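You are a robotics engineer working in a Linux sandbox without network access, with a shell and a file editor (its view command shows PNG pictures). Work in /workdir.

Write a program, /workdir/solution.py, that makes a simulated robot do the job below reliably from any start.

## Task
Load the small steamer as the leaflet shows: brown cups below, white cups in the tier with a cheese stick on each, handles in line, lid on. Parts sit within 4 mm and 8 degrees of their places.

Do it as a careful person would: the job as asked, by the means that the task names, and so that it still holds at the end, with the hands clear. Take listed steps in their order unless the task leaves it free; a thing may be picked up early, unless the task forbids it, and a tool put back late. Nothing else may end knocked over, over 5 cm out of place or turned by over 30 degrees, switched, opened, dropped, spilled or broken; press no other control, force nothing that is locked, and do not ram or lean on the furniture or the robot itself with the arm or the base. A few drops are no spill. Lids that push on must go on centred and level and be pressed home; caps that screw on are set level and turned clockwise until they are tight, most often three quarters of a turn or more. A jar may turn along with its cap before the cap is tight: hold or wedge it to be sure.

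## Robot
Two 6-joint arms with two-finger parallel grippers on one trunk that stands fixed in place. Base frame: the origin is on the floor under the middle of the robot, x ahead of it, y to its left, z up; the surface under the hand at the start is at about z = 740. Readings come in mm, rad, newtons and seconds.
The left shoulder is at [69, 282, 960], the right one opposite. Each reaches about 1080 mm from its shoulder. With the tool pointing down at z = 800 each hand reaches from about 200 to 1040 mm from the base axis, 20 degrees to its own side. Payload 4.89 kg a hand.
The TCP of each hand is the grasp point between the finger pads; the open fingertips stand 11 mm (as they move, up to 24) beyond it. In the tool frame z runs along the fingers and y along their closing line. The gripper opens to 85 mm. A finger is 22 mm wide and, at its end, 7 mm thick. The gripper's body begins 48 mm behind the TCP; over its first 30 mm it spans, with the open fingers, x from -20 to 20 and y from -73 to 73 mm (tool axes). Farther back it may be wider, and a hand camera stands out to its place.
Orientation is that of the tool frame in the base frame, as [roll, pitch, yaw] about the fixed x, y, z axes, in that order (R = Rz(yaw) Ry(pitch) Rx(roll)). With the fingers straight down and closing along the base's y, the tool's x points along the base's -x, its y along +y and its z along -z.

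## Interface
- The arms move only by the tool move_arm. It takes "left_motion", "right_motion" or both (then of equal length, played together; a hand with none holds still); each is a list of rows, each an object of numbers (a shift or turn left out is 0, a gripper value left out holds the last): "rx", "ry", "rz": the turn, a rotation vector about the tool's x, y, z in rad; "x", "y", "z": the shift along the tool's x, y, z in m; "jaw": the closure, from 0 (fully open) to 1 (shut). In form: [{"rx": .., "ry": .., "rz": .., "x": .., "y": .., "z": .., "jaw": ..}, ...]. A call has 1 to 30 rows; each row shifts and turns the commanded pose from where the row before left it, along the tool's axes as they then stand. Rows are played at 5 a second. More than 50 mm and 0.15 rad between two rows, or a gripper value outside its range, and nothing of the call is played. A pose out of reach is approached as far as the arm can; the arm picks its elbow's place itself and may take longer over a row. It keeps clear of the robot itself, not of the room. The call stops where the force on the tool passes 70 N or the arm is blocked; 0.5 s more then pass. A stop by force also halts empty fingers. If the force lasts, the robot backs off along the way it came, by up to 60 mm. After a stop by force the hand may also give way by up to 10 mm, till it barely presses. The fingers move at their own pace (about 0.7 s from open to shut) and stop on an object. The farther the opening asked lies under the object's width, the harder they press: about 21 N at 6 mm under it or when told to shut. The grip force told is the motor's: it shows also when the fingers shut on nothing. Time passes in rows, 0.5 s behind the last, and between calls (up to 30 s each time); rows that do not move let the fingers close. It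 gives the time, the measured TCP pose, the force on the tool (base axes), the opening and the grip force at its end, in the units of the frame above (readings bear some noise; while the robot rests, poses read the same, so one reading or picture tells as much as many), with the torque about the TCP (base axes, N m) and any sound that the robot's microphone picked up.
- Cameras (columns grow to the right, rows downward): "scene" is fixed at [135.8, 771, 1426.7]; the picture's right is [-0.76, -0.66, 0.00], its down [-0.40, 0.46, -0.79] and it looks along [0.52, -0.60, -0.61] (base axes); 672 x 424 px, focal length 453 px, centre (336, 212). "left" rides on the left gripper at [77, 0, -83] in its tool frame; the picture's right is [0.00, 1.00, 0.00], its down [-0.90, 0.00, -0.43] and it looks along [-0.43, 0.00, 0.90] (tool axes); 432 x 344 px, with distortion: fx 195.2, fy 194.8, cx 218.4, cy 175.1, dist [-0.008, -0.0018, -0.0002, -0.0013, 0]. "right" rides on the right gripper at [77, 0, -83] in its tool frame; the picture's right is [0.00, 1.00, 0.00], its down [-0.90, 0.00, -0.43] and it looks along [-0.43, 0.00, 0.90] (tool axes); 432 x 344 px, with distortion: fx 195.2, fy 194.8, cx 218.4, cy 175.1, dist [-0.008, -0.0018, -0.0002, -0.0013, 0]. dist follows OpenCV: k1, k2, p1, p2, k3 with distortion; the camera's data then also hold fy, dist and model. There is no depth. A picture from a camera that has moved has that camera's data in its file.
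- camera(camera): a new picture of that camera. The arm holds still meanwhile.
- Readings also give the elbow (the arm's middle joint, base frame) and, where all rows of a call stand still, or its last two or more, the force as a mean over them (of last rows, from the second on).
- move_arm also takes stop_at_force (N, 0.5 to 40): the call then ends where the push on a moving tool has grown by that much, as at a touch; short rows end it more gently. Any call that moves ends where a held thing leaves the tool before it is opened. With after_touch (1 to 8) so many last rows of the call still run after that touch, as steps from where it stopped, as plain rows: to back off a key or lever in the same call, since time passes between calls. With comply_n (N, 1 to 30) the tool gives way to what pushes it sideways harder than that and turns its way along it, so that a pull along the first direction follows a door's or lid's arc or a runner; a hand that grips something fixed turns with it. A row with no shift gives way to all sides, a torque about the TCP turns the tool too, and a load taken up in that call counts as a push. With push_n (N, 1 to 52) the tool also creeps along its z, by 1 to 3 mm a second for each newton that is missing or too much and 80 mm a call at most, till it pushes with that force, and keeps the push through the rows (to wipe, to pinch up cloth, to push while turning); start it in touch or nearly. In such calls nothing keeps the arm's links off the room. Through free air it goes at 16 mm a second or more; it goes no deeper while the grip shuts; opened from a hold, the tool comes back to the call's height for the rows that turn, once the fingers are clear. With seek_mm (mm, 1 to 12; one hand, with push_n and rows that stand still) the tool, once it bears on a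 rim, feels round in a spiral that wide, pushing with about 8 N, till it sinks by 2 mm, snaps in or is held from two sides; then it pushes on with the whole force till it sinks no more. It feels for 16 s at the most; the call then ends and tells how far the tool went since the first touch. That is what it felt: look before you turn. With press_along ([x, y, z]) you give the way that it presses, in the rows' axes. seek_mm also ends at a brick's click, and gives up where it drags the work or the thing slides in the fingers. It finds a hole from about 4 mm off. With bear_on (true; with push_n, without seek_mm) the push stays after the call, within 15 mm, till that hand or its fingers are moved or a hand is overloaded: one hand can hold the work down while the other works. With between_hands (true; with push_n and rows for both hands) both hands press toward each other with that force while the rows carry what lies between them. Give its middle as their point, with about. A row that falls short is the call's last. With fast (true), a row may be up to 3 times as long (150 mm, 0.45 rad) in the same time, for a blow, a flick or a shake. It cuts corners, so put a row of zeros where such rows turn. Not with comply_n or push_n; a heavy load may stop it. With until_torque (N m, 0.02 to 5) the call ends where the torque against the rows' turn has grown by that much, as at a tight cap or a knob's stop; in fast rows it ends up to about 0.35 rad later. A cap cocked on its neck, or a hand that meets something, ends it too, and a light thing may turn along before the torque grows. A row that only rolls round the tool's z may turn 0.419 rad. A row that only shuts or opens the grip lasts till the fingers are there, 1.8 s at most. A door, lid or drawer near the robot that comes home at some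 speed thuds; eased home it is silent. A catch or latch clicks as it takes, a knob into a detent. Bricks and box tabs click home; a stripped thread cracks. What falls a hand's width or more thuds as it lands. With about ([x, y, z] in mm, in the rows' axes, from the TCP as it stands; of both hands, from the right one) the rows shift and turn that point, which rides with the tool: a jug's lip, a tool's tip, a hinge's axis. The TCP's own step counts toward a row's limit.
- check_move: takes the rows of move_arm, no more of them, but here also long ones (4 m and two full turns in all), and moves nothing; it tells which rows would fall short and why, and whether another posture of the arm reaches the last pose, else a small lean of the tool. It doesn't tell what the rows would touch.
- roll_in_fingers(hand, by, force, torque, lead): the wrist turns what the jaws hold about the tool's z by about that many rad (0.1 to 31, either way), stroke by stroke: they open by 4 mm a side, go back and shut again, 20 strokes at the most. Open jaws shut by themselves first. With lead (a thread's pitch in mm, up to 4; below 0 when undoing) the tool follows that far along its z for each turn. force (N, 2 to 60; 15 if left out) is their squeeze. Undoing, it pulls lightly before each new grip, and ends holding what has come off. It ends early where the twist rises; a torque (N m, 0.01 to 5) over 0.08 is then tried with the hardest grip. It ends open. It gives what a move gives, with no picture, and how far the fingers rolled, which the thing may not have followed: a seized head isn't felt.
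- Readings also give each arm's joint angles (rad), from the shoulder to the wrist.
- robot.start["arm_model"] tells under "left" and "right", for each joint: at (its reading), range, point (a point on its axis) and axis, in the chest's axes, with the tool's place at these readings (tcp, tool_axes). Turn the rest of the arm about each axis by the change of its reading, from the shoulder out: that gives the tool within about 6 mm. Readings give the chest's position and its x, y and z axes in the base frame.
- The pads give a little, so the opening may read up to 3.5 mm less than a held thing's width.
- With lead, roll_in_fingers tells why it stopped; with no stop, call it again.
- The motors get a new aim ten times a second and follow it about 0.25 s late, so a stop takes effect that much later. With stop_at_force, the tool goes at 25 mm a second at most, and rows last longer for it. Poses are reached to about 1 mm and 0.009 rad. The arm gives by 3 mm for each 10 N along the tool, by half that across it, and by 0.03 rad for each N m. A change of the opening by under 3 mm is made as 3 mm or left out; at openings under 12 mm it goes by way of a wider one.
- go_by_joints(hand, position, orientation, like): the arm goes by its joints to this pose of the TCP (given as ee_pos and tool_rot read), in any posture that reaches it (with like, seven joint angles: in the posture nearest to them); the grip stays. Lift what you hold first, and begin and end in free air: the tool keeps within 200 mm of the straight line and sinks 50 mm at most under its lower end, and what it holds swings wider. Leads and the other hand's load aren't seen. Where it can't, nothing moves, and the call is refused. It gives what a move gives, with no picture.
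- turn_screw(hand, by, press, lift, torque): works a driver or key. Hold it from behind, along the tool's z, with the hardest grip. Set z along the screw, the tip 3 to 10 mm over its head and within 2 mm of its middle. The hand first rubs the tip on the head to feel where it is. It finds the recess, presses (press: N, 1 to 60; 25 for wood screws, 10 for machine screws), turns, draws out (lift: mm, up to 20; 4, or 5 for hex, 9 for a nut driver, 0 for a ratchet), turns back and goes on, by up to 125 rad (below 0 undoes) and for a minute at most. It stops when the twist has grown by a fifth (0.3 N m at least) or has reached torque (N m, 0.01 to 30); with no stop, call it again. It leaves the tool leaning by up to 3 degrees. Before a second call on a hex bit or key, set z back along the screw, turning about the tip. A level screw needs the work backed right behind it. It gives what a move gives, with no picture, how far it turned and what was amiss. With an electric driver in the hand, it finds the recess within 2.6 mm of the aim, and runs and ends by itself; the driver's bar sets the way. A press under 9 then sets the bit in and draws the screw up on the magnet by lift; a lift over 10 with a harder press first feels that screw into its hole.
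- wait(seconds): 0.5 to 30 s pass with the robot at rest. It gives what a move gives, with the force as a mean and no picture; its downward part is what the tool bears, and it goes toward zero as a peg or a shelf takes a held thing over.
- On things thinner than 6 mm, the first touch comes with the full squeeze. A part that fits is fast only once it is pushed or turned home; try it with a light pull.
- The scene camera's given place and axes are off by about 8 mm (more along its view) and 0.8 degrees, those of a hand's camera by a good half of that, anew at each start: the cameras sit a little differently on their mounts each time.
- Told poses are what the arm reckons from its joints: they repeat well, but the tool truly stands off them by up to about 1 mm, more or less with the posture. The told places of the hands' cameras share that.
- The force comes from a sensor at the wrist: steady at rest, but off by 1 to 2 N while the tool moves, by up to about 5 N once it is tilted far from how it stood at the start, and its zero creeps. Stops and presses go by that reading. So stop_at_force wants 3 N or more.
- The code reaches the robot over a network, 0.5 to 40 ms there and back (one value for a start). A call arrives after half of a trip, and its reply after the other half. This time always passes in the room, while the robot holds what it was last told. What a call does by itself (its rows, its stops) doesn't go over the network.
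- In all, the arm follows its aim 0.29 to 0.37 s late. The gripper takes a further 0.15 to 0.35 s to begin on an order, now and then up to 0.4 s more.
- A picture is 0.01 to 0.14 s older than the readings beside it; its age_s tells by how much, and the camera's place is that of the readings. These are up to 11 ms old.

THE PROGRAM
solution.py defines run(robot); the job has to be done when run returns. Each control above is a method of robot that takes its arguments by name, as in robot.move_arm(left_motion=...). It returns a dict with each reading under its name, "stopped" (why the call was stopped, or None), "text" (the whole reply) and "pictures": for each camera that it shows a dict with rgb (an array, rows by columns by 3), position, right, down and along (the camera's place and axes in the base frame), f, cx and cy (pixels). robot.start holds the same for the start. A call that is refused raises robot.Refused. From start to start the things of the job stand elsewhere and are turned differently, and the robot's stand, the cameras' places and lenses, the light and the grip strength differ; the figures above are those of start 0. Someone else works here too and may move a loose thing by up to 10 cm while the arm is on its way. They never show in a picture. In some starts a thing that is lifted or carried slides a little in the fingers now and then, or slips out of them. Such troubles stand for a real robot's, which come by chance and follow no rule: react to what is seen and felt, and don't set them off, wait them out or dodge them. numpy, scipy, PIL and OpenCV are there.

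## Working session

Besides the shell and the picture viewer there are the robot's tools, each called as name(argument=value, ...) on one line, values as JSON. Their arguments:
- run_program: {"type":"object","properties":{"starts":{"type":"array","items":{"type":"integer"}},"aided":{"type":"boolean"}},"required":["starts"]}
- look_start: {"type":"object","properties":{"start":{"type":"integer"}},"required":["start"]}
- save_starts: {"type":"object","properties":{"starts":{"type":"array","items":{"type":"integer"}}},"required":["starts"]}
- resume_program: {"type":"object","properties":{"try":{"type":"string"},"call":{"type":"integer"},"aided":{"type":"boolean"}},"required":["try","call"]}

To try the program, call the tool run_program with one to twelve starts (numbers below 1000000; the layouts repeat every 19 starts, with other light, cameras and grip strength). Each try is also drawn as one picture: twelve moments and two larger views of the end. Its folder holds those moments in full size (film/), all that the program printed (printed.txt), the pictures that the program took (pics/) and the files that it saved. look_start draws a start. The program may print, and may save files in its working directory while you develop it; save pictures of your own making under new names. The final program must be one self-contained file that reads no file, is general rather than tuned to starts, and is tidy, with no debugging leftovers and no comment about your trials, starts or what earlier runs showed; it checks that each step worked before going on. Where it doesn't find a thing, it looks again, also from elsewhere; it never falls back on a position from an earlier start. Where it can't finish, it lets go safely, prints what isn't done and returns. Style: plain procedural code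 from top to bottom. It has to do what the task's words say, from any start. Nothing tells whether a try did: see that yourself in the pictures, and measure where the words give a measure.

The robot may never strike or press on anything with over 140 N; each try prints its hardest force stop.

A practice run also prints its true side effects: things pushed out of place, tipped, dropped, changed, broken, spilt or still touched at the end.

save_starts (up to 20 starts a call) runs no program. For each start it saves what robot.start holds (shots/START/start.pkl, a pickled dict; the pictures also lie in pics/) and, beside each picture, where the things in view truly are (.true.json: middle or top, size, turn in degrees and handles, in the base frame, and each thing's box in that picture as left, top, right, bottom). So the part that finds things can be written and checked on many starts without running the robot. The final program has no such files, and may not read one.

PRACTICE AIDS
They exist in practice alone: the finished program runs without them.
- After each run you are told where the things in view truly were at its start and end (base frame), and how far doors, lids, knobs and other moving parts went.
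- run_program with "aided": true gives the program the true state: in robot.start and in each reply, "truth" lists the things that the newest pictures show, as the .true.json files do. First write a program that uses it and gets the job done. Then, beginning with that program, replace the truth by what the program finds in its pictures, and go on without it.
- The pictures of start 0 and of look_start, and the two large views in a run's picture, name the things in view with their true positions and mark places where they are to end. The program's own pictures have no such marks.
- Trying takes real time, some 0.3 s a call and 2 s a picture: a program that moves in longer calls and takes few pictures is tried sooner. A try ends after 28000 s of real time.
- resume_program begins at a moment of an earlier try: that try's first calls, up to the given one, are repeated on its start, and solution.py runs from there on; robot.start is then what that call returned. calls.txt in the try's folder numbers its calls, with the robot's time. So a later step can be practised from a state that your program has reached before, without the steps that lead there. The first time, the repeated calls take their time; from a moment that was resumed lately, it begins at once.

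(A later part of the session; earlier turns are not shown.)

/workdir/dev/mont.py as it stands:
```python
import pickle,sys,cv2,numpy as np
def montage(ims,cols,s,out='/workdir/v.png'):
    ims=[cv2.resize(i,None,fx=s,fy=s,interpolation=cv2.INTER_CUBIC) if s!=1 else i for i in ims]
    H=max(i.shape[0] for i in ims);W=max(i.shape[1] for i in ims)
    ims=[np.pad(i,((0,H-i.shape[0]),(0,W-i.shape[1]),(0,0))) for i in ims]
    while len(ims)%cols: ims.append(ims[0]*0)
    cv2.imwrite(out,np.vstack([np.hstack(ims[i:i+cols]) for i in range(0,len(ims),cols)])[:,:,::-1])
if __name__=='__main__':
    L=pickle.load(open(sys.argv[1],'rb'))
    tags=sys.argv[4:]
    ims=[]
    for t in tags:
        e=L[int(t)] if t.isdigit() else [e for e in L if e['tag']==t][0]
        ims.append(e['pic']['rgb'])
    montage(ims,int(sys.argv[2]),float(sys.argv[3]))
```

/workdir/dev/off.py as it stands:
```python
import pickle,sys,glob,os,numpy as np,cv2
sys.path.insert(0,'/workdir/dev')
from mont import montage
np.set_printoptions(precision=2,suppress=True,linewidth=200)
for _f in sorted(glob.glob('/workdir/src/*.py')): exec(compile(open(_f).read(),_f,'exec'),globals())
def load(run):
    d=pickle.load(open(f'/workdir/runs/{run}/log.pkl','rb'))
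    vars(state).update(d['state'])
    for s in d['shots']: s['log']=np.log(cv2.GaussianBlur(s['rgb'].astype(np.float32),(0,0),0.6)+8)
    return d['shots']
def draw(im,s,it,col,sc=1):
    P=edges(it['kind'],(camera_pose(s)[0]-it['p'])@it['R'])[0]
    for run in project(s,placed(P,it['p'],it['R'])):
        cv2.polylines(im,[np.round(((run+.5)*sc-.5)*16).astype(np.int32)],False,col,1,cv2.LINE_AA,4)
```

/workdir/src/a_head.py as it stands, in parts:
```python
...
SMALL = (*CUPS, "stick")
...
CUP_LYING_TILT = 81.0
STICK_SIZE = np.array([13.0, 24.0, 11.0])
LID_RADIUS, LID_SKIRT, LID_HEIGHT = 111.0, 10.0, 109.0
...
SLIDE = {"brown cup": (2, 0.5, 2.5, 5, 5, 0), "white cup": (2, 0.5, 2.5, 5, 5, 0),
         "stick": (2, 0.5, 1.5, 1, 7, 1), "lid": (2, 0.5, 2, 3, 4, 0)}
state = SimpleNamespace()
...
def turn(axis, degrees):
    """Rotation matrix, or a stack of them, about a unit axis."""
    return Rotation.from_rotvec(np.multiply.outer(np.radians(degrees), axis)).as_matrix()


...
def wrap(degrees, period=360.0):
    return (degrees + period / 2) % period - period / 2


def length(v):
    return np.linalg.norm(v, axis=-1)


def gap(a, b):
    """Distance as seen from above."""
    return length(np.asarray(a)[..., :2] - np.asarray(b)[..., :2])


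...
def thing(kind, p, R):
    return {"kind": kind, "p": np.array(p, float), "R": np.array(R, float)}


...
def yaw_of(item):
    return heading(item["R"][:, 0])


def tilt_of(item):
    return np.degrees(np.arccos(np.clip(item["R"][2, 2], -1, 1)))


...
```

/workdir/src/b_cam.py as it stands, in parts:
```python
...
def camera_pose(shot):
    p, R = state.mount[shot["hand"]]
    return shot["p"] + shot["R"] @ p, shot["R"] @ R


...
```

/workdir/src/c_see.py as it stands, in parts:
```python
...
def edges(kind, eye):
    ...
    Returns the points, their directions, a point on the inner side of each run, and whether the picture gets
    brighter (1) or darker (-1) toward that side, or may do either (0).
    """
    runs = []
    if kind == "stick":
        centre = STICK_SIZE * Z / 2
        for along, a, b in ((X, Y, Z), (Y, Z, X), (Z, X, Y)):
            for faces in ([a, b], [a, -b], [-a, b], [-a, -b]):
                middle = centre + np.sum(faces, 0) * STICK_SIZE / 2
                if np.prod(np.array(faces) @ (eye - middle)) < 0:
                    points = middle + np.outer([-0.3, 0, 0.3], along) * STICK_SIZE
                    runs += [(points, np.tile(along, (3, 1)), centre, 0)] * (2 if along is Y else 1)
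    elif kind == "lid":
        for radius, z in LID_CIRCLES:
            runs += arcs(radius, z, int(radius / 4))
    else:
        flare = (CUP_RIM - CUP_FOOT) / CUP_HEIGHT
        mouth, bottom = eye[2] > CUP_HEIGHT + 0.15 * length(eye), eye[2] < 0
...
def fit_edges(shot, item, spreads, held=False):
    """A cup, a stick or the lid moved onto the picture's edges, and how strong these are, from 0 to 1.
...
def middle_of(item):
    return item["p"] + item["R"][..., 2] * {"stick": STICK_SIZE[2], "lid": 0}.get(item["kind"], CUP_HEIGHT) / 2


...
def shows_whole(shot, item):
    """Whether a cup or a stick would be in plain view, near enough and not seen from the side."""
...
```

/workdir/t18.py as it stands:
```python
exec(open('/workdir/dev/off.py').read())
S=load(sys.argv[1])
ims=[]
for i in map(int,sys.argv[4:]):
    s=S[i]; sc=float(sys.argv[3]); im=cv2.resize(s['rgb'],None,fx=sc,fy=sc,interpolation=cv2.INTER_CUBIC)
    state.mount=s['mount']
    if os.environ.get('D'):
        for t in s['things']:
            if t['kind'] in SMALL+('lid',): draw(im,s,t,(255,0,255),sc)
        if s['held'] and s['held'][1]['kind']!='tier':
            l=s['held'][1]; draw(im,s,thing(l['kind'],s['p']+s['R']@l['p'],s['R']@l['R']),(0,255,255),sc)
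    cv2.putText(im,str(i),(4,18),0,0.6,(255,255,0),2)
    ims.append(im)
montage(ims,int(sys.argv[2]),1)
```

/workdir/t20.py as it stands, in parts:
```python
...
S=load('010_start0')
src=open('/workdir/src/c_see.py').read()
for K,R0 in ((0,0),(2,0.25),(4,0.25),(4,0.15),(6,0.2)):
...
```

View /workdir/v.png

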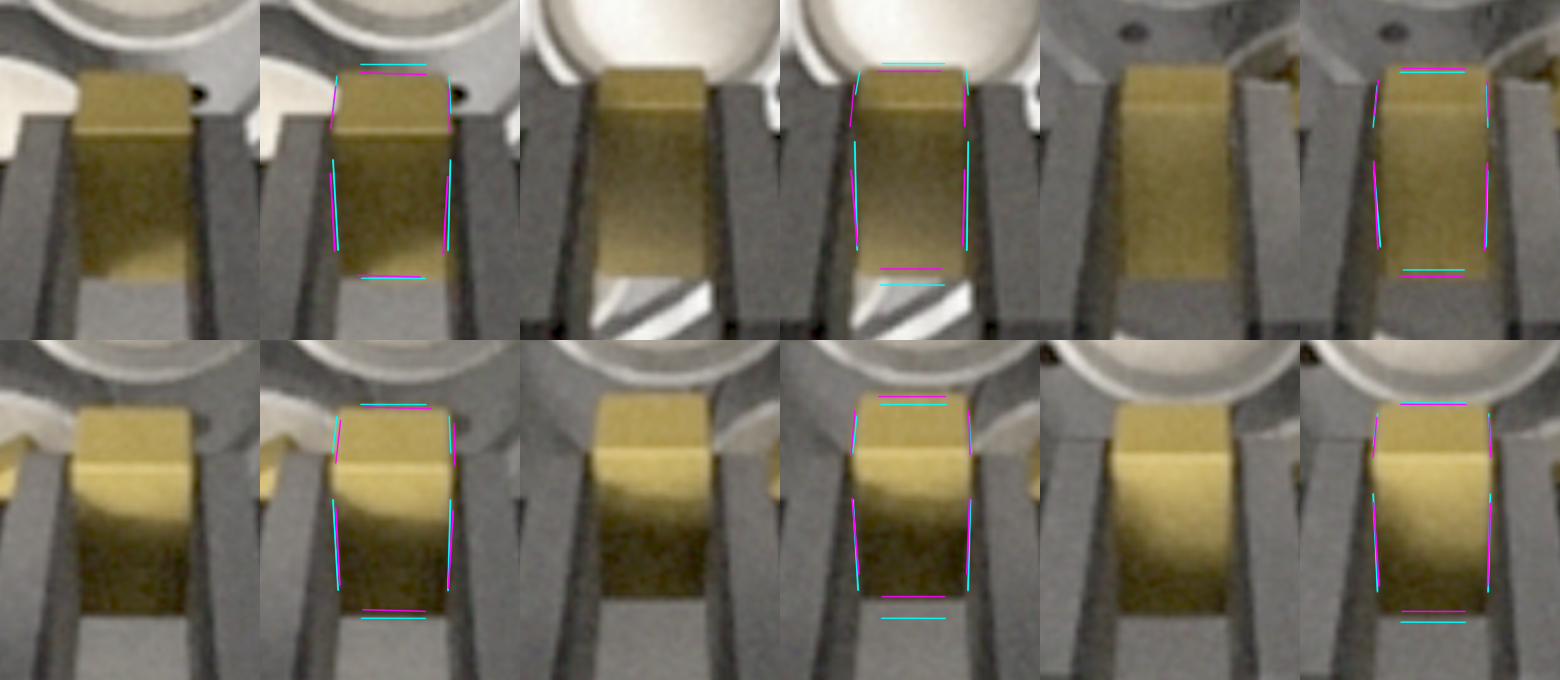

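```bash
cd /workdir && grep -v "meas True" runs/012_start1/trace.txt | grep -v "jaw\|item \[" | cut -c1-190 | head -70
```

```text
[ 44 s17 111] STOCK [1, 1, 1, 6, 6, 6] 36.0
[ 45 s17 123] PICK left brown cup [651.9 483.8 752. ] handicap 0.04 tilt 15 w 48.6
[ 55 s19 140]   load [-2.   0.1  3. ] [-0.9 -1.3 -0. ] brown cup [932.2 109.  900. ] 0.8 err[ 2.8  0.7 -2.1] tilt 2/0
[ 62 s20 151] PICK left brown cup [623.1 390.5 752. ] handicap 0.04 tilt 20 w 48.6
[ 72 s22 168]   load [ 1.6 -0.8 -0.8] [1.3 0.8 0. ] brown cup [930.2  47.6 902.7] 0.94 err[ 0.9 -0.4  1.7] tilt 1/0
[ 79 s23 179] PICK left brown cup [730.5 483.  752. ] handicap 0.0 tilt 0 w 48.6
[ 89 s25 196]   load [-2.4 -1.7  2.1] [ 2.8 -0.8  0. ] brown cup [875.9 140.3 900.4] 0.85 err[-50.8  31.8  78.4] tilt 3/0
[ 91 s26 202]   load [-0.3  2.3 -1.7] [-3.9 -1.7 -0. ] brown cup [878.5 139.3 904.8] 0.88 err[-48.5  31.3  82.7] tilt 4/0
[ 93 s27 207]   load [-0.  -2.3  1.4] [3.3 1.  0. ] brown cup [877.9 139.5 901.2] 0.86 err[-49.   31.4  79.2] tilt 3/0
[ 95 s28 213]   load [-0.2  2.2 -1.1] [-3.2 -1.1  0. ] brown cup [879.2 139.1 902.4] 0.89 err[-47.7  31.   80.4] tilt 4/0
[ 95 s28 213] TROUBLE the brown cup cannot be set down as it is held
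[ 95 s28 213] RECOVER
[ 98 s29 225]   insp pot [874.8  77.7 821.4] 0 err[-1.2 -0.3  0.3] yaw-0 tilt 0/0 
[101 s30 230]   insp tier [877.7 391.8 755. ] 0 err[-1.3 -1.2 -0.6] yaw-0 tilt 0/0 
[104 s31 236]   insp lid [ 877.8 -226.9  752. ] 0 err[-1.2  0.1  0.5] tilt 0/0 
[108 s32 247]   load [ 0.3 -0.5 -0.3] [ 0.7  0.3 -0. ] brown cup [656.9 491.9 832.2] 0.82 err[-72.   88.9  80.2] tilt 0/0
[115 s33 258] PICK left brown cup [656.4 494.6 752. ] handicap 0.0 tilt 0 w 48.6
[124 s35 274]   load [-2.5  0.6  0.3] [-1.1 -3.2  0. ] brown cup [876.9 134.9 901.7] 0.87 err[-49.7  27.6  79.6] tilt 3/0
[126 s36 279]   load [ 1.2 -1.7 -0.1] [2.5 1.9 0. ] brown cup [877.2 136.9 901.9] 0.87 err[-49.6  29.1  79.8] tilt 3/0
[128 s37 284]   load [-1.4  1.5  0.3] [-2.3 -1.9 -0. ] brown cup [878.3 137.5 900.9] 0.88 err[-48.5  29.7  78.9] tilt 3/0
[130 s38 290]   load [ 1.2 -1.3 -0.3] [ 1.8  1.5 -0. ] brown cup [877.6 137.5 901.7] 0.87 err[-49.   29.7  79.7] tilt 2/0
[130 s38 290] TROUBLE the brown cup cannot be set down as it is held
[130 s38 290] RECOVER
[133 s39 301]   insp pot [875.1  77.4 821.7] 0 err[-0.9 -0.6  0.6] yaw-0 tilt 0/0 
[136 s40 305]   insp tier [877.5 391.8 754.6] 0 err[-1.5 -1.2 -1. ] yaw-0 tilt 0/0 
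[139 s41 311]   insp lid [ 878.3 -227.2  752. ] 0 err[-0.7 -0.2  0.5] tilt 0/0 
[143 s42 322]   load [-0.2  0.5  0.4] [-1.1  0.1  0. ] brown cup [656.3 492.3 831.3] 0.85 err[-72.5  89.4  79.3] tilt 1/0
[150 s43 333] PICK left brown cup [658.4 490.8 752. ] handicap 0.0 tilt 0 w 48.6
[159 s45 348]   load [-2.2 -0.4  0.1] [ 0.5 -2.3  0. ] brown cup [873.6 139.3 903.5] 0.84 err[-52.3  30.8  81.5] tilt 2/0
[166 s46 358] PICK left brown cup [656.4 303.6 752. ] handicap 0.16 tilt 10 w 48.6
[177 s48 379]   load [-2.9 -0.4  0.2] [ 0.4 -4.1  0. ] brown cup [874.2  19.7 903.1] 0.97 err[-1.8  0.7  0. ] tilt 4/1
[184 s49 392] PICK left brown cup [729.2 323.2 752. ] handicap 0.0 tilt 0 w 48.6
[194 s51 409]   load [-1.2 -0.3  0.2] [ 0.6 -1.7 -0. ] brown cup [825.7 108.1 901.5] 0.82 err[ 0.2 -0.5  0.4] tilt 2/0
[201 s52 419] PICK left brown cup [730.1 403.  752. ] handicap 0.0 tilt 0 w 48.6
[211 s54 436]   load [-1.5 -0.2  0. ] [-0.3 -2.7  0. ] brown cup [824.7  46.1 903.6] 0.89 err[ 0.2 -1.3  0.6] tilt 3/0
[221 s56 459]   insp pot [875.   77.7 821.3] 0 err[-1.  -0.3  0.2] yaw-0 tilt 0/0 
[221 s56 459] DONE brown cup
[221 s56 459]       brown cup [925.6 107.1 821.3] [0.92, 0.85] err[-0.4 -0.9 -0.7] tilt 0/0 GOAL d[-1.5 -0.3  0. ] yaw-0.0
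[221 s56 459]       brown cup [926.5  47.1 821.3] [0.92, 0.82] err[-0.5 -0.9 -0.7] tilt 0/0 GOAL d[-0.3 -0.4  0. ] yaw+0.0
[221 s56 459]       brown cup [877.  137.  821.3] [0.93, 0.82] err[-49.   29.   -0.7] tilt 0/0 GOAL d[ 1.6 -0.7  0. ] yaw-0.0
[221 s56 459]       brown cup [876.1  17.1 821.3] [0.95, 0.66] err[-0.9  0.1 -0.7] tilt 0/0 GOAL d[ 1.4 -0.6  0. ] yaw-0.0
[221 s56 459]       brown cup [824.4 107.5 821.3] [0.94, 0.71] err[ 0.4 -0.5 -0.7] tilt 0/0 GOAL d[ 1.1 -0.5  0. ] yaw+0.0
[221 s56 459]       brown cup [823.3  48.7 821.3] [0.92, 0.64] err[-0.7 -0.3 -0.7] tilt 0/0 GOAL d[0.4 0.7 0. ] yaw-0.0
[223 s57 462]   insp pot [875.   77.9 821.2] 0 err[-1.  -0.1  0.1] yaw-0 tilt 0/0 
[224 s57 470] PICK left tier [877.5 391.8 754.6] handicap 0.0 tilt 0 w 4.0
[234 s59 486]   load [ 1.4 -0.   2. ] [-0.6 -0.2  0.8] tier [873.8  77.6 913.8] [26, 48, 26] err[0.8 0.2 0.2] yaw-0 tilt 1/1
[243 s60 508]   insp tier [873.9  77.5 871.3] 0 err[-0.9  0.5  0.7] yaw+0 tilt 0/0 GOAL d[-1.1 -0.4  1.1] yaw-0.6
[243 s60 508] DONE tier
[243 s60 508]       tier [873.9  77.5 871.3] 0 err[-0.9  0.5  0.7] yaw+0 tilt 0/0 GOAL d[-1.1 -0.4  1.1] yaw-0.6
[244 s60 515] PICK left white cup [ 619.4 -104.5  752. ] handicap 0.04 tilt 20 w 48.6
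[254 s62 537]   load [-0.7  0.2 -0.7] [-0.6 -1.2 -0. ] white cup [925.2 105.4 954.4] 0.83 err[-0.4 -0.3  1.3] tilt 2/0
[261 s63 548]   - GONE white cup [927.  106.6 870.6] [0.66, 1.0] err[-0.  -0.4 -0.4] tilt 0/0
[261 s63 548] TROUBLE the white cup is not where it was
[261 s63 548] RECOVER
[264 s64 561]   insp lid [ 878.6 -226.5  752. ] 0 err[-0.4  0.5  0.5] tilt 0/0 
[266 s65 564]   + NEW white cup [926.1 107.6 870.6] [0.52, 1.0] err[-0.9  0.6 -0.4] tilt 0/0
[266 s65 564]   + NEW white cup [827.9  19.3 888.9] [0.63, 1.0] err[-86.3 -95.2   5.3] tilt 81/0
[266 s65 564]   + NEW white cup [919.1  12.8 888.9] [0.55, 1.0] err[-22.3 -97.5   5.3] tilt 81/0
[266 s65 564]   + NEW white cup [886.8  76.6 888.9] [0.5, 1.0] err[-55.  -30.5   5.3] tilt 81/0
[266 s65 564]   insp tier [873.4  78.  870.6] 0 err[-1.6  1.   0. ] yaw+0 tilt 0/0 GOAL d[-1.4 -0.5  1. ] yaw-0.6
[266 s65 564] TROUBLE no white cup can be gripped
[266 s65 564] RECOVER
[268 s66 580]   insp lid [ 877.7 -226.7  752. ] 0 err[-1.3  0.3  0.5] tilt 0/0 
[270 s67 584]   - GONE white cup [887.3  75.7 889.1] [0.5, 1.0] err[-54.5 -31.4   5.4] tilt 81/0
[270 s67 584]   insp tier [873.9  77.1 870.8] 0 err[-1.1  0.1  0.2] yaw+0 tilt 0/0 GOAL d[-1.4 -0.5  1. ] yaw-0.6
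[270 s67 584] TROUBLE no white cup can be gripped
[270 s67 584] RECOVER
[272 s68 595]   insp lid [ 877.8 -226.6  752. ] 0 err[-1.2  0.4  0.5] tilt 0/0 
[274 s69 598]   insp tier [874.1  77.  870.6] 0 err[-0.9 -0.   0. ] yaw+0 tilt 0/0 GOAL d[-1.4 -0.5  1. ] yaw-0.6
[274 s69 598] TROUBLE no white cup can be gripped
```

```bash
cd /workdir && awk '/DONE tier/{f=1} f' runs/012_start2/trace.txt | sed 's/stopped in row/row/; s/the force on the tool changed by as much as was asked; the commanded pose now lies on the row.s line, as far along as the tool got/force/' | cut -c1-190 | head -75
```

```text
[172 s40 362] DONE tier
[172 s40 362]       tier [872.8 -62.2 871. ] 0 err[0.  1.  0.4] yaw+0 tilt 1/0 GOAL d[0.4 0.2 1.2] yaw-0.0
[172 s40 362] PICK right white cup [ 616.2 -476.7  752. ] handicap 0.04 tilt 20 w 48.6
[176 s41 373]   item [-0.5 -0.7  0. ] white cup [ 615.7 -477.4  752. ] [0.47, 1.0] err[-0.3 -0.4  0. ] tilt 0/0 
[179 s41 381]   jaw 41.1 -> 48.7 38.5 N z 790.1 F [0.5, -0.8, -0.5]
[184 s42 394]   load [ 0.5 -3.3  0.6] [ 5.9 -0.2 -0.1] white cup [926.1 -90.2 956.6] 0.63 err[1.  1.5 0.6] tilt 5/1
[184 s42 394]   meas True [ 0.5 -0.   0.5] err[0.3 0.8 0.9] yaw+0 tilt 0/0 [23, 20, 19]
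[188 s42 402]   jaw 54.6 -> 54.9 0.1 N z 910.5 F [0.7, -0.8, -1.2]
[191 s43 405]   meas True [ 0.  -0.4 -0.9] err[ 0.4  0.5 -0. ] yaw+0 tilt 0/0 [36, 37, 36]
[191 s43 405]   item [-0.7 -1.3 -0.9] white cup [924.2 -94.1 870.6] [0.28, 1.0] err[ 0.2 -0.1 -0.4] tilt 0/0 GOAL d[-0.7 -0.8  0. ] yaw+0.0
[191 s43 405] PICK right white cup [ 698.4 -470.1  752. ] handicap 0.06 tilt 25 w 48.6
[195 s44 417]   item [0.8 0.6 0. ] white cup [ 699.2 -469.5  752. ] [0.51, 1.0] err[  66.2 -123.5    0. ] tilt 0/0 
[198 s44 424]   jaw 41.1 -> 49.6 38.7 N z 788.6 F [0.4, -0.7, 0.1]
[202 s45 430]   load [ 3.  -3.6 -4.5] [ 6.6  0.9 -0. ] white cup [923.8 -30.1 961.9] 0.7 err[ 0.9 62.7 90.8] tilt 6/0
[202 s45 430]   meas True [-0.7  0.5  0.8] err[-0.4  1.   0.8] yaw+0 tilt 0/0 [18, 15, 15]
[204 s45 432]   STOP row 2 (right hand): force [923.1, -36.1, 910.2] [0.7, -0.2, -0.6] 49.6
[205 s45 437] TROUBLE the white cup did not go down into its place
[205 s45 437] RECOVER
[210 s46 452]   meas True [ 0.4 -1.4  0. ] err[-1.1  0.4  0.5] tilt 0/0 [np.float64(0.48), np.float32(1.0)]
[210 s46 452]   insp lid [ 871.9 -367.6  752. ] 0 err[-1.1  0.4  0.5] tilt 0/0 
[212 s47 455]   meas True [ 0.6 -2.1 -0.9] err[-0.8 -0.2 -0.1] yaw-0 tilt 0/0 [57, 59, 57]
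[212 s47 455]   insp tier [873.2 -64.2 870.5] 0 err[-0.8 -0.2 -0.1] yaw-0 tilt 0/0 GOAL d[ 0.  -0.1  1.2] yaw-0.0
[216 s48 469]   load [-1.8  2.8  1.5] [-5.7 -1.1 -0. ] white cup [765.2 121.8 835.8] 0.7 err[-160.8  217.7  -35.3] tilt 5/0
[220 s48 479]   jaw 54.6 -> 54.2 0.0 N z 789.0 F [0.5, -0.3, -0.9]
[223 s49 482]   item [-0.3 -1.4  0. ] white cup [762.1 123.3 752. ] [0.53, 0.8] err[-162.9  218.3 -119. ] tilt 0/0 
[223 s49 482] PICK right white cup [ 632.9 -346.5  752. ] handicap 0.06 tilt 25 w 48.6
[227 s50 488]   item [0.2 0.5 0. ] white cup [ 633. -346.  752.] [0.5, 1.0] err[0. 0. 0.] tilt 0/0 
[230 s50 495]   jaw 41.1 -> 49.3 38.1 N z 790.2 F [0.7, -0.2, 1.6]
[234 s51 501]   load [-1.5  1.  -0.9] [-2.8 -5.2  0. ] white cup [924.1 -36.8 957.9] 0.67 err[-0.7 -0.3  0.9] tilt 6/1
[234 s51 501]   meas True [-0.1  1.6  0.6] err[-0.9  1.4  0.5] yaw+0 tilt 0/0 [18, 17, 17]
[238 s51 512]   jaw 54.6 -> 55.2 0.1 N z 910.4 F [1.6, -0.3, -0.9]
[241 s52 514]   meas True [-0.  -0.8  0.1] err[-0.9  0.7  0.6] yaw+0 tilt 0/0 [20, 19, 19]
[241 s52 514]   item [-0.5  0.2  0.1] white cup [925.1 -33.2 871.2] [0.25, 1.0] err[-0.9 -0.2  0.2] tilt 0/0 GOAL d[-0.5  1.   0. ] yaw-0.0
[241 s52 514] PICK right white cup [ 649.2 -231.4  752. ] handicap 0.0 tilt 5 w 48.6
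[244 s53 519]   item [0.2 0.3 0. ] white cup [ 649.4 -231.1  752. ] [0.63, 1.0] err[ 0.4 -0.1  0. ] tilt 0/0 
[247 s53 526]   jaw 41.1 -> 49.3 38.6 N z 790.4 F [-0.1, 0.1, -0.3]
[251 s54 531]   load [-0.6 -0.1 -0.9] [-0.5 -1.7  0. ] white cup [ 871.3 -123.   957.8] 0.7 err[0.3 1.5 1.8] tilt 2/1
[251 s54 531]   meas True [ 1.   0.3 -0.3] err[0.1 1.  0.3] yaw+0 tilt 0/0 [46, 41, 39]
[255 s54 539]   jaw 54.6 -> 54.9 0.0 N z 909.9 F [0.5, -0.8, -0.3]
[258 s55 542]   meas True [-1.3 -0.2 -1.4] err[-1.2  0.8 -1.1] yaw+0 tilt 0/0 [39, 43, 39]
[258 s55 542]   item [-0.6 -0.6 -1.4] white cup [ 872.7 -123.6  869.5] [0.41, 0.95] err[-0.3  0.4 -1.5] tilt 0/0 GOAL d[ 0.7 -0.4  0. ] yaw-0.0
[258 s55 542] PICK right white cup [762.1 123.3 752. ] handicap 0.46 tilt 40 w 48.6
[261 s56 546]   item [-0.7  0.   0. ] white cup [761.4 123.3 752. ] [0.58, 0.82] err[-164.6  156.3 -119. ] tilt 0/0 
[264 s56 553]   jaw 41.1 -> 49.6 38.1 N z 795.3 F [1.8, -0.5, -0.6]
[268 s57 558]   load [ 1.9 -2.9 -2.3] [ 7.7 -2.   0. ] white cup [870.5  -4.3 957.6] 0.65 err[-54.2  29.4  86.6] tilt 6/0
[268 s57 558]   meas False [0. 0. 0.] err[-1.2  0.8 -1.1] yaw+0 tilt 0/0 [7, 7, 6]
[268 s57 558] TROUBLE the tier is not where it was
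[268 s57 558] RECOVER
[272 s58 570]   meas True [-0.2 -0.1  0. ] err[-1.3  0.3  0.5] tilt 0/0 [np.float64(0.48), np.float32(1.0)]
[272 s58 570]   insp lid [ 871.7 -367.7  752. ] 0 err[-1.3  0.3  0.5] tilt 0/0 
[275 s59 574]   meas True [ 0.6 -0.5  1.2] err[-0.5  0.3  0.1] yaw-0 tilt 0/0 [42, 43, 42]
[275 s59 574]   insp tier [873.5 -63.7 870.7] 0 err[-0.5  0.3  0.1] yaw-0 tilt 0/0 GOAL d[ 0.  -0.1  1.2] yaw-0.0
[279 s60 587]   load [ 0.3 -0.7 -0.6] [ 1.6 -0.2 -0. ] white cup [ 687.9 -149.9  837.1] 0.83 err[-35.9 156.2  85.1] tilt 1/0
[283 s60 594] TROUBLE the white cup did not go down into its place
[283 s60 594] RECOVER
[288 s61 607]   meas True [0.3 0.3 0. ] err[-1.1  0.6  0.5] tilt 0/0 [np.float64(0.47), np.float32(1.0)]
[288 s61 607]   insp lid [ 871.9 -367.4  752. ] 0 err[-1.1  0.6  0.5] tilt 0/0 
[291 s62 611]   meas True [ 0.   0.1 -0.5] err[-0.5  0.4 -0.3] yaw-0 tilt 0/0 [42, 43, 42]
[291 s62 611]   insp tier [873.5 -63.6 870.3] 0 err[-0.5  0.4 -0.3] yaw-0 tilt 0/0 GOAL d[ 0.  -0.1  1.2] yaw-0.0
[295 s63 623]   load [0.1 0.4 0.3] [-1.2  1.  -0. ] white cup [ 689.  -151.4  837. ] 0.84 err[-35.2 154.4  85. ] tilt 1/0
[299 s63 630]   jaw 54.6 -> 55.2 0.0 N z 796.8 F [1.2, 0.7, -0.8]
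[302 s64 632]   item [ 0.9 -0.5  0. ] white cup [ 688.9 -151.2  752. ] [0.62, 1.0] err[-35.1 154.8   0. ] tilt 0/0 
[302 s64 632] PICK right white cup [ 688.9 -151.2  752. ] handicap 0.46 tilt 40 w 48.6
[304 s65 635]   item [0.  0.1 0. ] white cup [ 688.9 -151.1  752. ] [0.62, 1.0] err[-35.1 154.9   0. ] tilt 0/0 
[307 s65 642]   jaw 41.1 -> 49.6 37.8 N z 793.8 F [1.0, 0.6, -0.4]
[311 s66 647]   load [ 2.2 -2.2 -3.3] [ 5.7 -1.8 -0. ] white cup [872.8  -3.8 959. ] 0.64 err[-52.1  29.8  88. ] tilt 5/0
[311 s66 647]   meas False [0. 0. 0.] err[-0.5  0.4 -0.3] yaw-0 tilt 0/0 [7, 4, 4]
[311 s66 647] TROUBLE the tier is not where it was
[311 s66 647] RECOVER
[315 s67 659]   meas True [-0.3 -0.3  0. ] err[-1.4  0.3  0.5] tilt 0/0 [np.float64(0.46), np.float32(1.0)]
[315 s67 659]   insp lid [ 871.6 -367.7  752. ] 0 err[-1.4  0.3  0.5] tilt 0/0 
[318 s68 662]   meas True [-0.   0.6 -0.2] err[-0.5  1.  -0.5] yaw+0 tilt 0/0 [43, 43, 43]
[318 s68 662]   insp tier [873.5 -63.  870.1] 0 err[-0.5  1.  -0.5] yaw+0 tilt 0/0 GOAL d[ 0.  -0.1  1.2] yaw-0.0
[322 s69 676]   load [ 0.  -0.5 -0.7] [ 1. -1.  0.] white cup [ 664.2 -150.   837.8] 0.87 err[-59.6 156.3  85.8] tilt 1/0
[326 s69 684]   jaw 54.6 -> 54.2 0.1 N z 795.1 F [1.5, 0.4, -0.6]
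```

```bash
cd /workdir && rm v.png; D=1 python t18.py 012_start2 3 1.4 42 45 57 && cp v.png v1.png && D=1 python t18.py 012_start1 3 1.4 25 63 65 && python -c "
import cv2,numpy as np
cv2.imwrite('v.png',np.vstack([cv2.imread('v1.png'),cv2.imread('v.png')]))"
```

```text
(no output)
```

View /workdir/v.png

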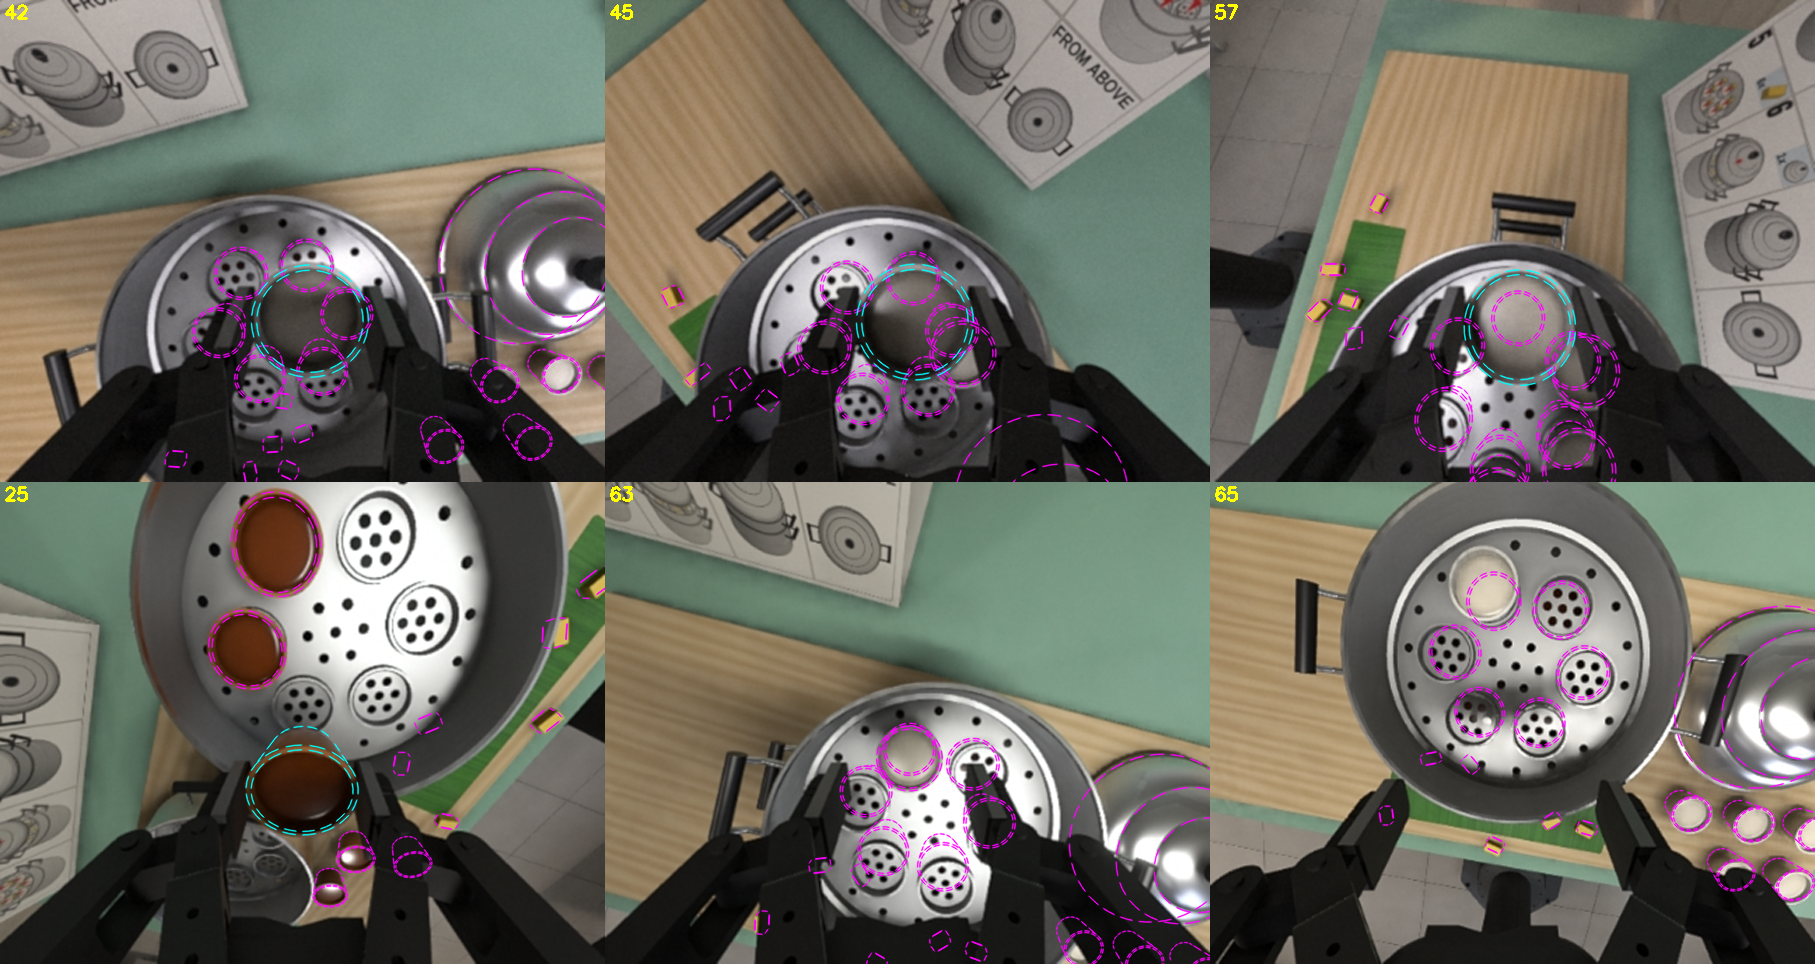

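```bash
cd /workdir && cat > t24.py <<'EOF'
exec(open('/workdir/dev/off.py').read())
TIGHT=eval(sys.argv[1])
for run in sys.argv[2:]:
  S=load(run); last=None
  for i,s in enumerate(S):
    if not s['tag'].startswith('look_at_load') or s['held'][1]['kind'] not in SMALL: continue
    state.mount=s['mount']; l=s['held'][1]
    if 'dbg' in l: continue
    it=thing(l['kind'],s['p']+s['R']@l['p'],s['R']@l['R'])
    key=l['kind'].split()[0]
    T=[t for t in s['truth'] if key in t['name'] and length(np.array(t['centre'])-middle_of(it))<15]
    f0,s0=fit_edges(s,it,TIGHT,held=True)
    f=it
    for share in (1,0.5): f,st=fit_edges(s,f,share*np.array(SLIDE[l['kind']]),held=True)
    e=lambda x: np.round((middle_of(x)-T[0]['centre'])@s['R'],1) if T else ''
    print(run[-6:],i,key,'tilt',round(np.degrees(np.arcsin(l['R'][0,2]))),'nom',e(it),'tight',e(f0),'wide',e(f),round(tilt_of(f)),T[0]['tilt'] if T else '', f'{s0:.2f} {st:.2f} {st-s0:+.2f}', '' if T else np.round((middle_of(f)-middle_of(it))@s['R'],1))
EOF
python t24.py "[0.6,0.4,0.6,0.7,0.7,0]" 012_start0 012_start1 012_start2
```

```text
start0 19 brown tilt 0 nom [-0.3 -0.4 -0.6] tight [ 0.1 -0.3 -0.4] wide [ 0.1 -0.3 -0.4] 2 0 0.79 0.83 +0.03 
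start0 22 brown tilt 0 nom [-0.9 -0.3  0.3] tight [-0.7 -0.4  0.1] wide [-0.6 -0.4 -0.1] 2 0 0.87 0.89 +0.02 
start0 25 brown tilt 0 nom [ 0.3 -0.3 -0. ] tight [ 0.3 -0.  -0.5] wide [ 0.4  0.  -0.7] 1 1 0.83 0.85 +0.02 
start0 28 brown tilt 0 nom  tight  wide  3  0.77 0.80 +0.03 [-1.5 -0.2 -0.2]
start0 31 brown tilt 0 nom [ 0.9 -0.6  0.3] tight [ 0.3 -0.3 -0.4] wide [-0.7  0.1  0.2] 3 1 0.80 0.84 +0.04 
start0 34 brown tilt 0 nom [ 0.3  0.4 -0. ] tight [-0.1  0.4 -0.7] wide [-0.3  0.4 -0.7] 2 0 0.84 0.88 +0.04 
start0 42 white tilt 0 nom [-0.4 -0.6 -0.1] tight [-0.4 -0.4 -0.2] wide [ 0.9 -1.1 -2.5] 2 1 0.49 0.52 +0.03 
start0 45 white tilt 5 nom [ 0.2  0.3 -0.5] tight [ 0.7  0.5 -0.9] wide [ 0.7  0.5 -1. ] 2 0 0.69 0.72 +0.03 
start0 48 white tilt 0 nom [-0.8  0.6  0.6] tight [-0.3  0.7 -0.5] wide [ 0.2  0.8 -1.1] 2 1 0.65 0.70 +0.05 
start0 51 white tilt 5 nom [ 1.  -0.3 -0.1] tight [ 1.  -0.2 -1.1] wide [ 1.1 -0.2 -1.2] 2 1 0.52 0.56 +0.04 
start0 54 white tilt 15 nom  tight  wide  3  0.55 0.62 +0.07 [ 1.4  1.3 -0.5]
start0 57 white tilt 10 nom  tight  wide  1  0.55 0.58 +0.03 [ 0.2  0.4 -1. ]
start0 62 stick tilt -5 nom  tight  wide  7  0.69 0.97 +0.28 [-0.8 -0.3  0.1]
start0 65 stick tilt 10 nom  tight  wide  21  0.33 0.90 +0.57 [-0.9 -0.4  1.1]
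start0 69 stick tilt -5 nom [-1.  -0.5  0.3] tight [-1.8 -0.4  1.6] wide [-1.1 -0.2  0.5] 7 1 0.82 0.97 +0.15 
start0 72 stick tilt -5 nom [-0.4  0.1 -1.9] tight [-0.1  0.2 -0.2] wide [ 0.7 -0.  -0.9] 9 0 0.53 1.00 +0.47 
start0 75 stick tilt 0 nom [-0.3 -0.6  0.2] tight [-0.8 -0.6  1.4] wide [-0.5 -0.6  1. ] 8 0 0.61 1.00 +0.39 
start0 78 stick tilt -5 nom [-0.3 -0.3 -0.3] tight [-1.1 -0.8  0.6] wide [-0.5 -0.6 -0.1] 5 1 0.89 0.94 +0.05 
start0 81 stick tilt -10 nom  tight  wide  4  0.92 0.99 +0.06 [ 0.8 -0.3  0.3]
start0 84 stick tilt 0 nom [-1.4 -0.3  1.8] tight [-1.8 -0.7  2.1] wide [-1.6  0.   1.6] 3 0 0.93 0.95 +0.02 
start1 19 brown tilt -15 nom [-0.6  0.4 -0.2] tight [-0.9  0.4  1. ] wide [-2.3  0.3  2.7] 2 0 0.75 0.80 +0.05 
start1 22 brown tilt 20 nom [ 0.1  0.  -0.4] tight [ 0.6 -0.2 -0.6] wide [ 1.4 -0.4 -1.3] 1 0 0.93 0.94 +0.01 
start1 25 brown tilt 0 nom  tight  wide  3  0.82 0.85 +0.04 [-2.2 -1.   2.1]
start1 35 brown tilt 0 nom  tight  wide  3  0.83 0.87 +0.05 [-1.7  0.4  0.4]
start1 45 brown tilt 0 nom  tight  wide  2  0.81 0.84 +0.03 [-1.6 -0.2  0.1]
start1 48 brown tilt 10 nom [ 0.2 -0.5 -0.8] tight [-0.6 -0.6 -1.1] wide [-1.7 -0.8 -0.4] 4 1 0.93 0.97 +0.04 
start1 51 brown tilt 0 nom [ 0.5 -0.3 -0.6] tight [ 0.1 -0.4 -0.8] wide [-0.3 -0.5 -0.4] 2 0 0.81 0.82 +0.01 
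start1 54 brown tilt 0 nom [-0.4 -0.2 -0.6] tight [-0.7 -0.4 -0.9] wide [-1.3 -0.5 -0.6] 3 0 0.86 0.89 +0.03 
start1 62 white tilt 20 nom [ 0.4  0.2 -0.9] tight [ 0.2  0.1 -1.5] wide [-0.   0.2 -1.4] 2 0 0.83 0.83 +0.01 
start2 19 brown tilt -15 nom [-0.7  0.6 -0.6] tight [0.  0.6 0.4] wide [-0.6  0.5  1.2] 1 1 0.78 0.81 +0.03 
start2 22 brown tilt 25 nom [ 0.7  0.5 -0.4] tight [ 0.8  0.1 -0.9] wide [ 0.  -1.  -0.7] 6 0 0.87 0.91 +0.04 
start2 25 brown tilt 5 nom [ 1.6 -0.3  0. ] tight [ 1.2 -0.5 -0.6] wide [ 0.8 -0.4 -0.4] 2 1 0.86 0.89 +0.03 
start2 28 brown tilt 15 nom [2.  0.4 0.6] tight [ 1.5  0.6 -0.8] wide [ 1.7  0.5 -1.2] 2 0 0.92 0.96 +0.04 
start2 31 brown tilt 15 nom  tight  wide  2  0.95 0.97 +0.02 [-0.2  0.1 -0.9]
start2 34 brown tilt 10 nom [-0.   0.3 -0. ] tight [-0.4  0.7 -0.6] wide [-1.6  0.8  0. ] 4 0 0.90 0.93 +0.03 
start2 42 white tilt 20 nom [ 0.4  0.2 -1. ] tight [ 1.3  0.2 -1.6] wide [ 1.  -1.7 -0.3] 5 1 0.58 0.63 +0.05 
start2 45 white tilt 25 nom  tight  wide  6  0.60 0.70 +0.10 [ 2.8 -2.1 -4.5]
start2 51 white tilt 25 nom [ 0.1 -0.6 -0.8] tight [ 1.  -0.8 -1.2] wide [-0.2 -0.3 -1.1] 6 1 0.64 0.67 +0.03 
start2 54 white tilt 5 nom [ 1.8  0.1 -0.8] tight [ 1.6 -0.  -1.5] wide [ 1.7 -0.2 -1.7] 2 1 0.65 0.70 +0.06 
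start2 57 white tilt 40 nom  tight  wide  6  0.56 0.65 +0.09 [ 2.3 -1.4 -1.8]
start2 66 white tilt 40 nom  tight  wide  5  0.51 0.64 +0.13 [ 2.6 -1.  -2.9]
start2 72 white tilt 40 nom  tight  wide  5  0.59 0.66 +0.06 [ 1.4 -0.8 -2.4]
start2 78 white tilt 40 nom  tight  wide  8  0.52 0.63 +0.11 [ 2.5 -1.3 -2.5]
start2 108 white tilt 40 nom  tight  wide  6  0.58 0.65 +0.07 [ 1.2 -0.9 -2.6]
```

```bash
cd /workdir && python - <<'EOF'
s=open('src/c_see.py').read()
s=s.replace("middle = centre + np.sum(faces, 0) * STICK_SIZE / 2\n","middle = centre + np.sum(faces, 0) * (STICK_SIZE / 2 - STICK_BEVEL)\n")
open('src/c_see.py','w').write(s)
s=open('src/a_head.py').read()
s=s.replace("STICK_SIZE = np.array([13.0, 24.0, 11.0])","STICK_SIZE, STICK_BEVEL = np.array([13.0, 24.0, 11.0]), np.array([0.2, 0.5, 0.4])")
open('src/a_head.py','w').write(s)
EOF
cat > t25.py <<'EOF'
exec(open('/workdir/dev/off.py').read())
S=load('012_start0')
for B in ([0,0,0],[0.2,0.2,0.2],[0.2,0.5,0.4],[0.4,0.4,0.4],[0,0.5,0.5],[0.2,0.8,0.3],[0.2,0.3,0.8]):
  STICK_BEVEL=np.array(B); out=[];E=[];L=[];ST=[]
  for i,s in enumerate(S):
    state.mount=s['mount']
    if s['tag'].startswith('look_at_load') and s['held'][1]['kind']=='stick' and 'dbg' not in s['held'][1]:
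        l=s['held'][1]
        it=thing(l['kind'],s['p']+s['R']@l['p'],s['R']@l['R'])
        f0,s0=fit_edges(s,it,[0.6,0.4,0.6,0.7,0.7,0],held=True); out.append(s0)
    elif i<84 and s['truth'] and not s['held']:
        state.things=s['things']
        for t in s['truth']:
            if 'stick' in t['name'] and t['tilt']<5:
                it=thing('stick',np.array(t['centre'])-[0,0,5.0],turn(Z,t['yaw']))
                if shows_whole(s,it) and length(it['p']-camera_pose(s)[0])<260:
                    f,st=fit_edges(s,it,[1.5,1.5,0,0,0,8]); L.append([gap(f['p'],it['p']),abs(wrap(yaw_of(f)-t['yaw'],180)),st])
  L=np.array(L); print(B,np.round(out,2),len(L),L.mean(0),np.percentile(L,90,axis=0))
EOF
python t25.py
```

```text
[0, 0, 0] [0.69 0.33 0.82 0.53 0.61 0.89 0.92 0.93] 22 [0.91 1.48 0.81] [1.51 3.76 0.89]
[0.2, 0.2, 0.2] [0.88 0.47 0.92 0.67 0.87 0.93 0.95 0.94] 22 [0.94 1.57 0.83] [1.71 4.75 0.93]
[0.2, 0.5, 0.4] [0.95 0.57 0.96 0.76 1.   0.91 0.93 0.82] 22 [0.95 1.51 0.83] [1.68 2.88 0.96]
[0.4, 0.4, 0.4] [0.96 0.54 0.96 0.77 0.99 0.92 0.94 0.86] 22 [1.01 1.62 0.82] [2.14 4.94 0.96]
[0, 0.5, 0.5] [0.96 0.63 0.96 0.76 1.   0.89 0.9  0.79] 22 [0.94 1.44 0.82] [1.66 2.54 0.94]
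[0.2, 0.8, 0.3] [0.95 0.74 0.95 0.77 1.   0.86 0.88 0.74] 22 [0.95 1.59 0.81] [1.39 4.8  0.96]
[0.2, 0.3, 0.8] [0.95 0.6  0.95 0.83 1.   0.87 0.89 0.79] 22 [0.96 1.35 0.82] [1.55 2.66 0.95]
```

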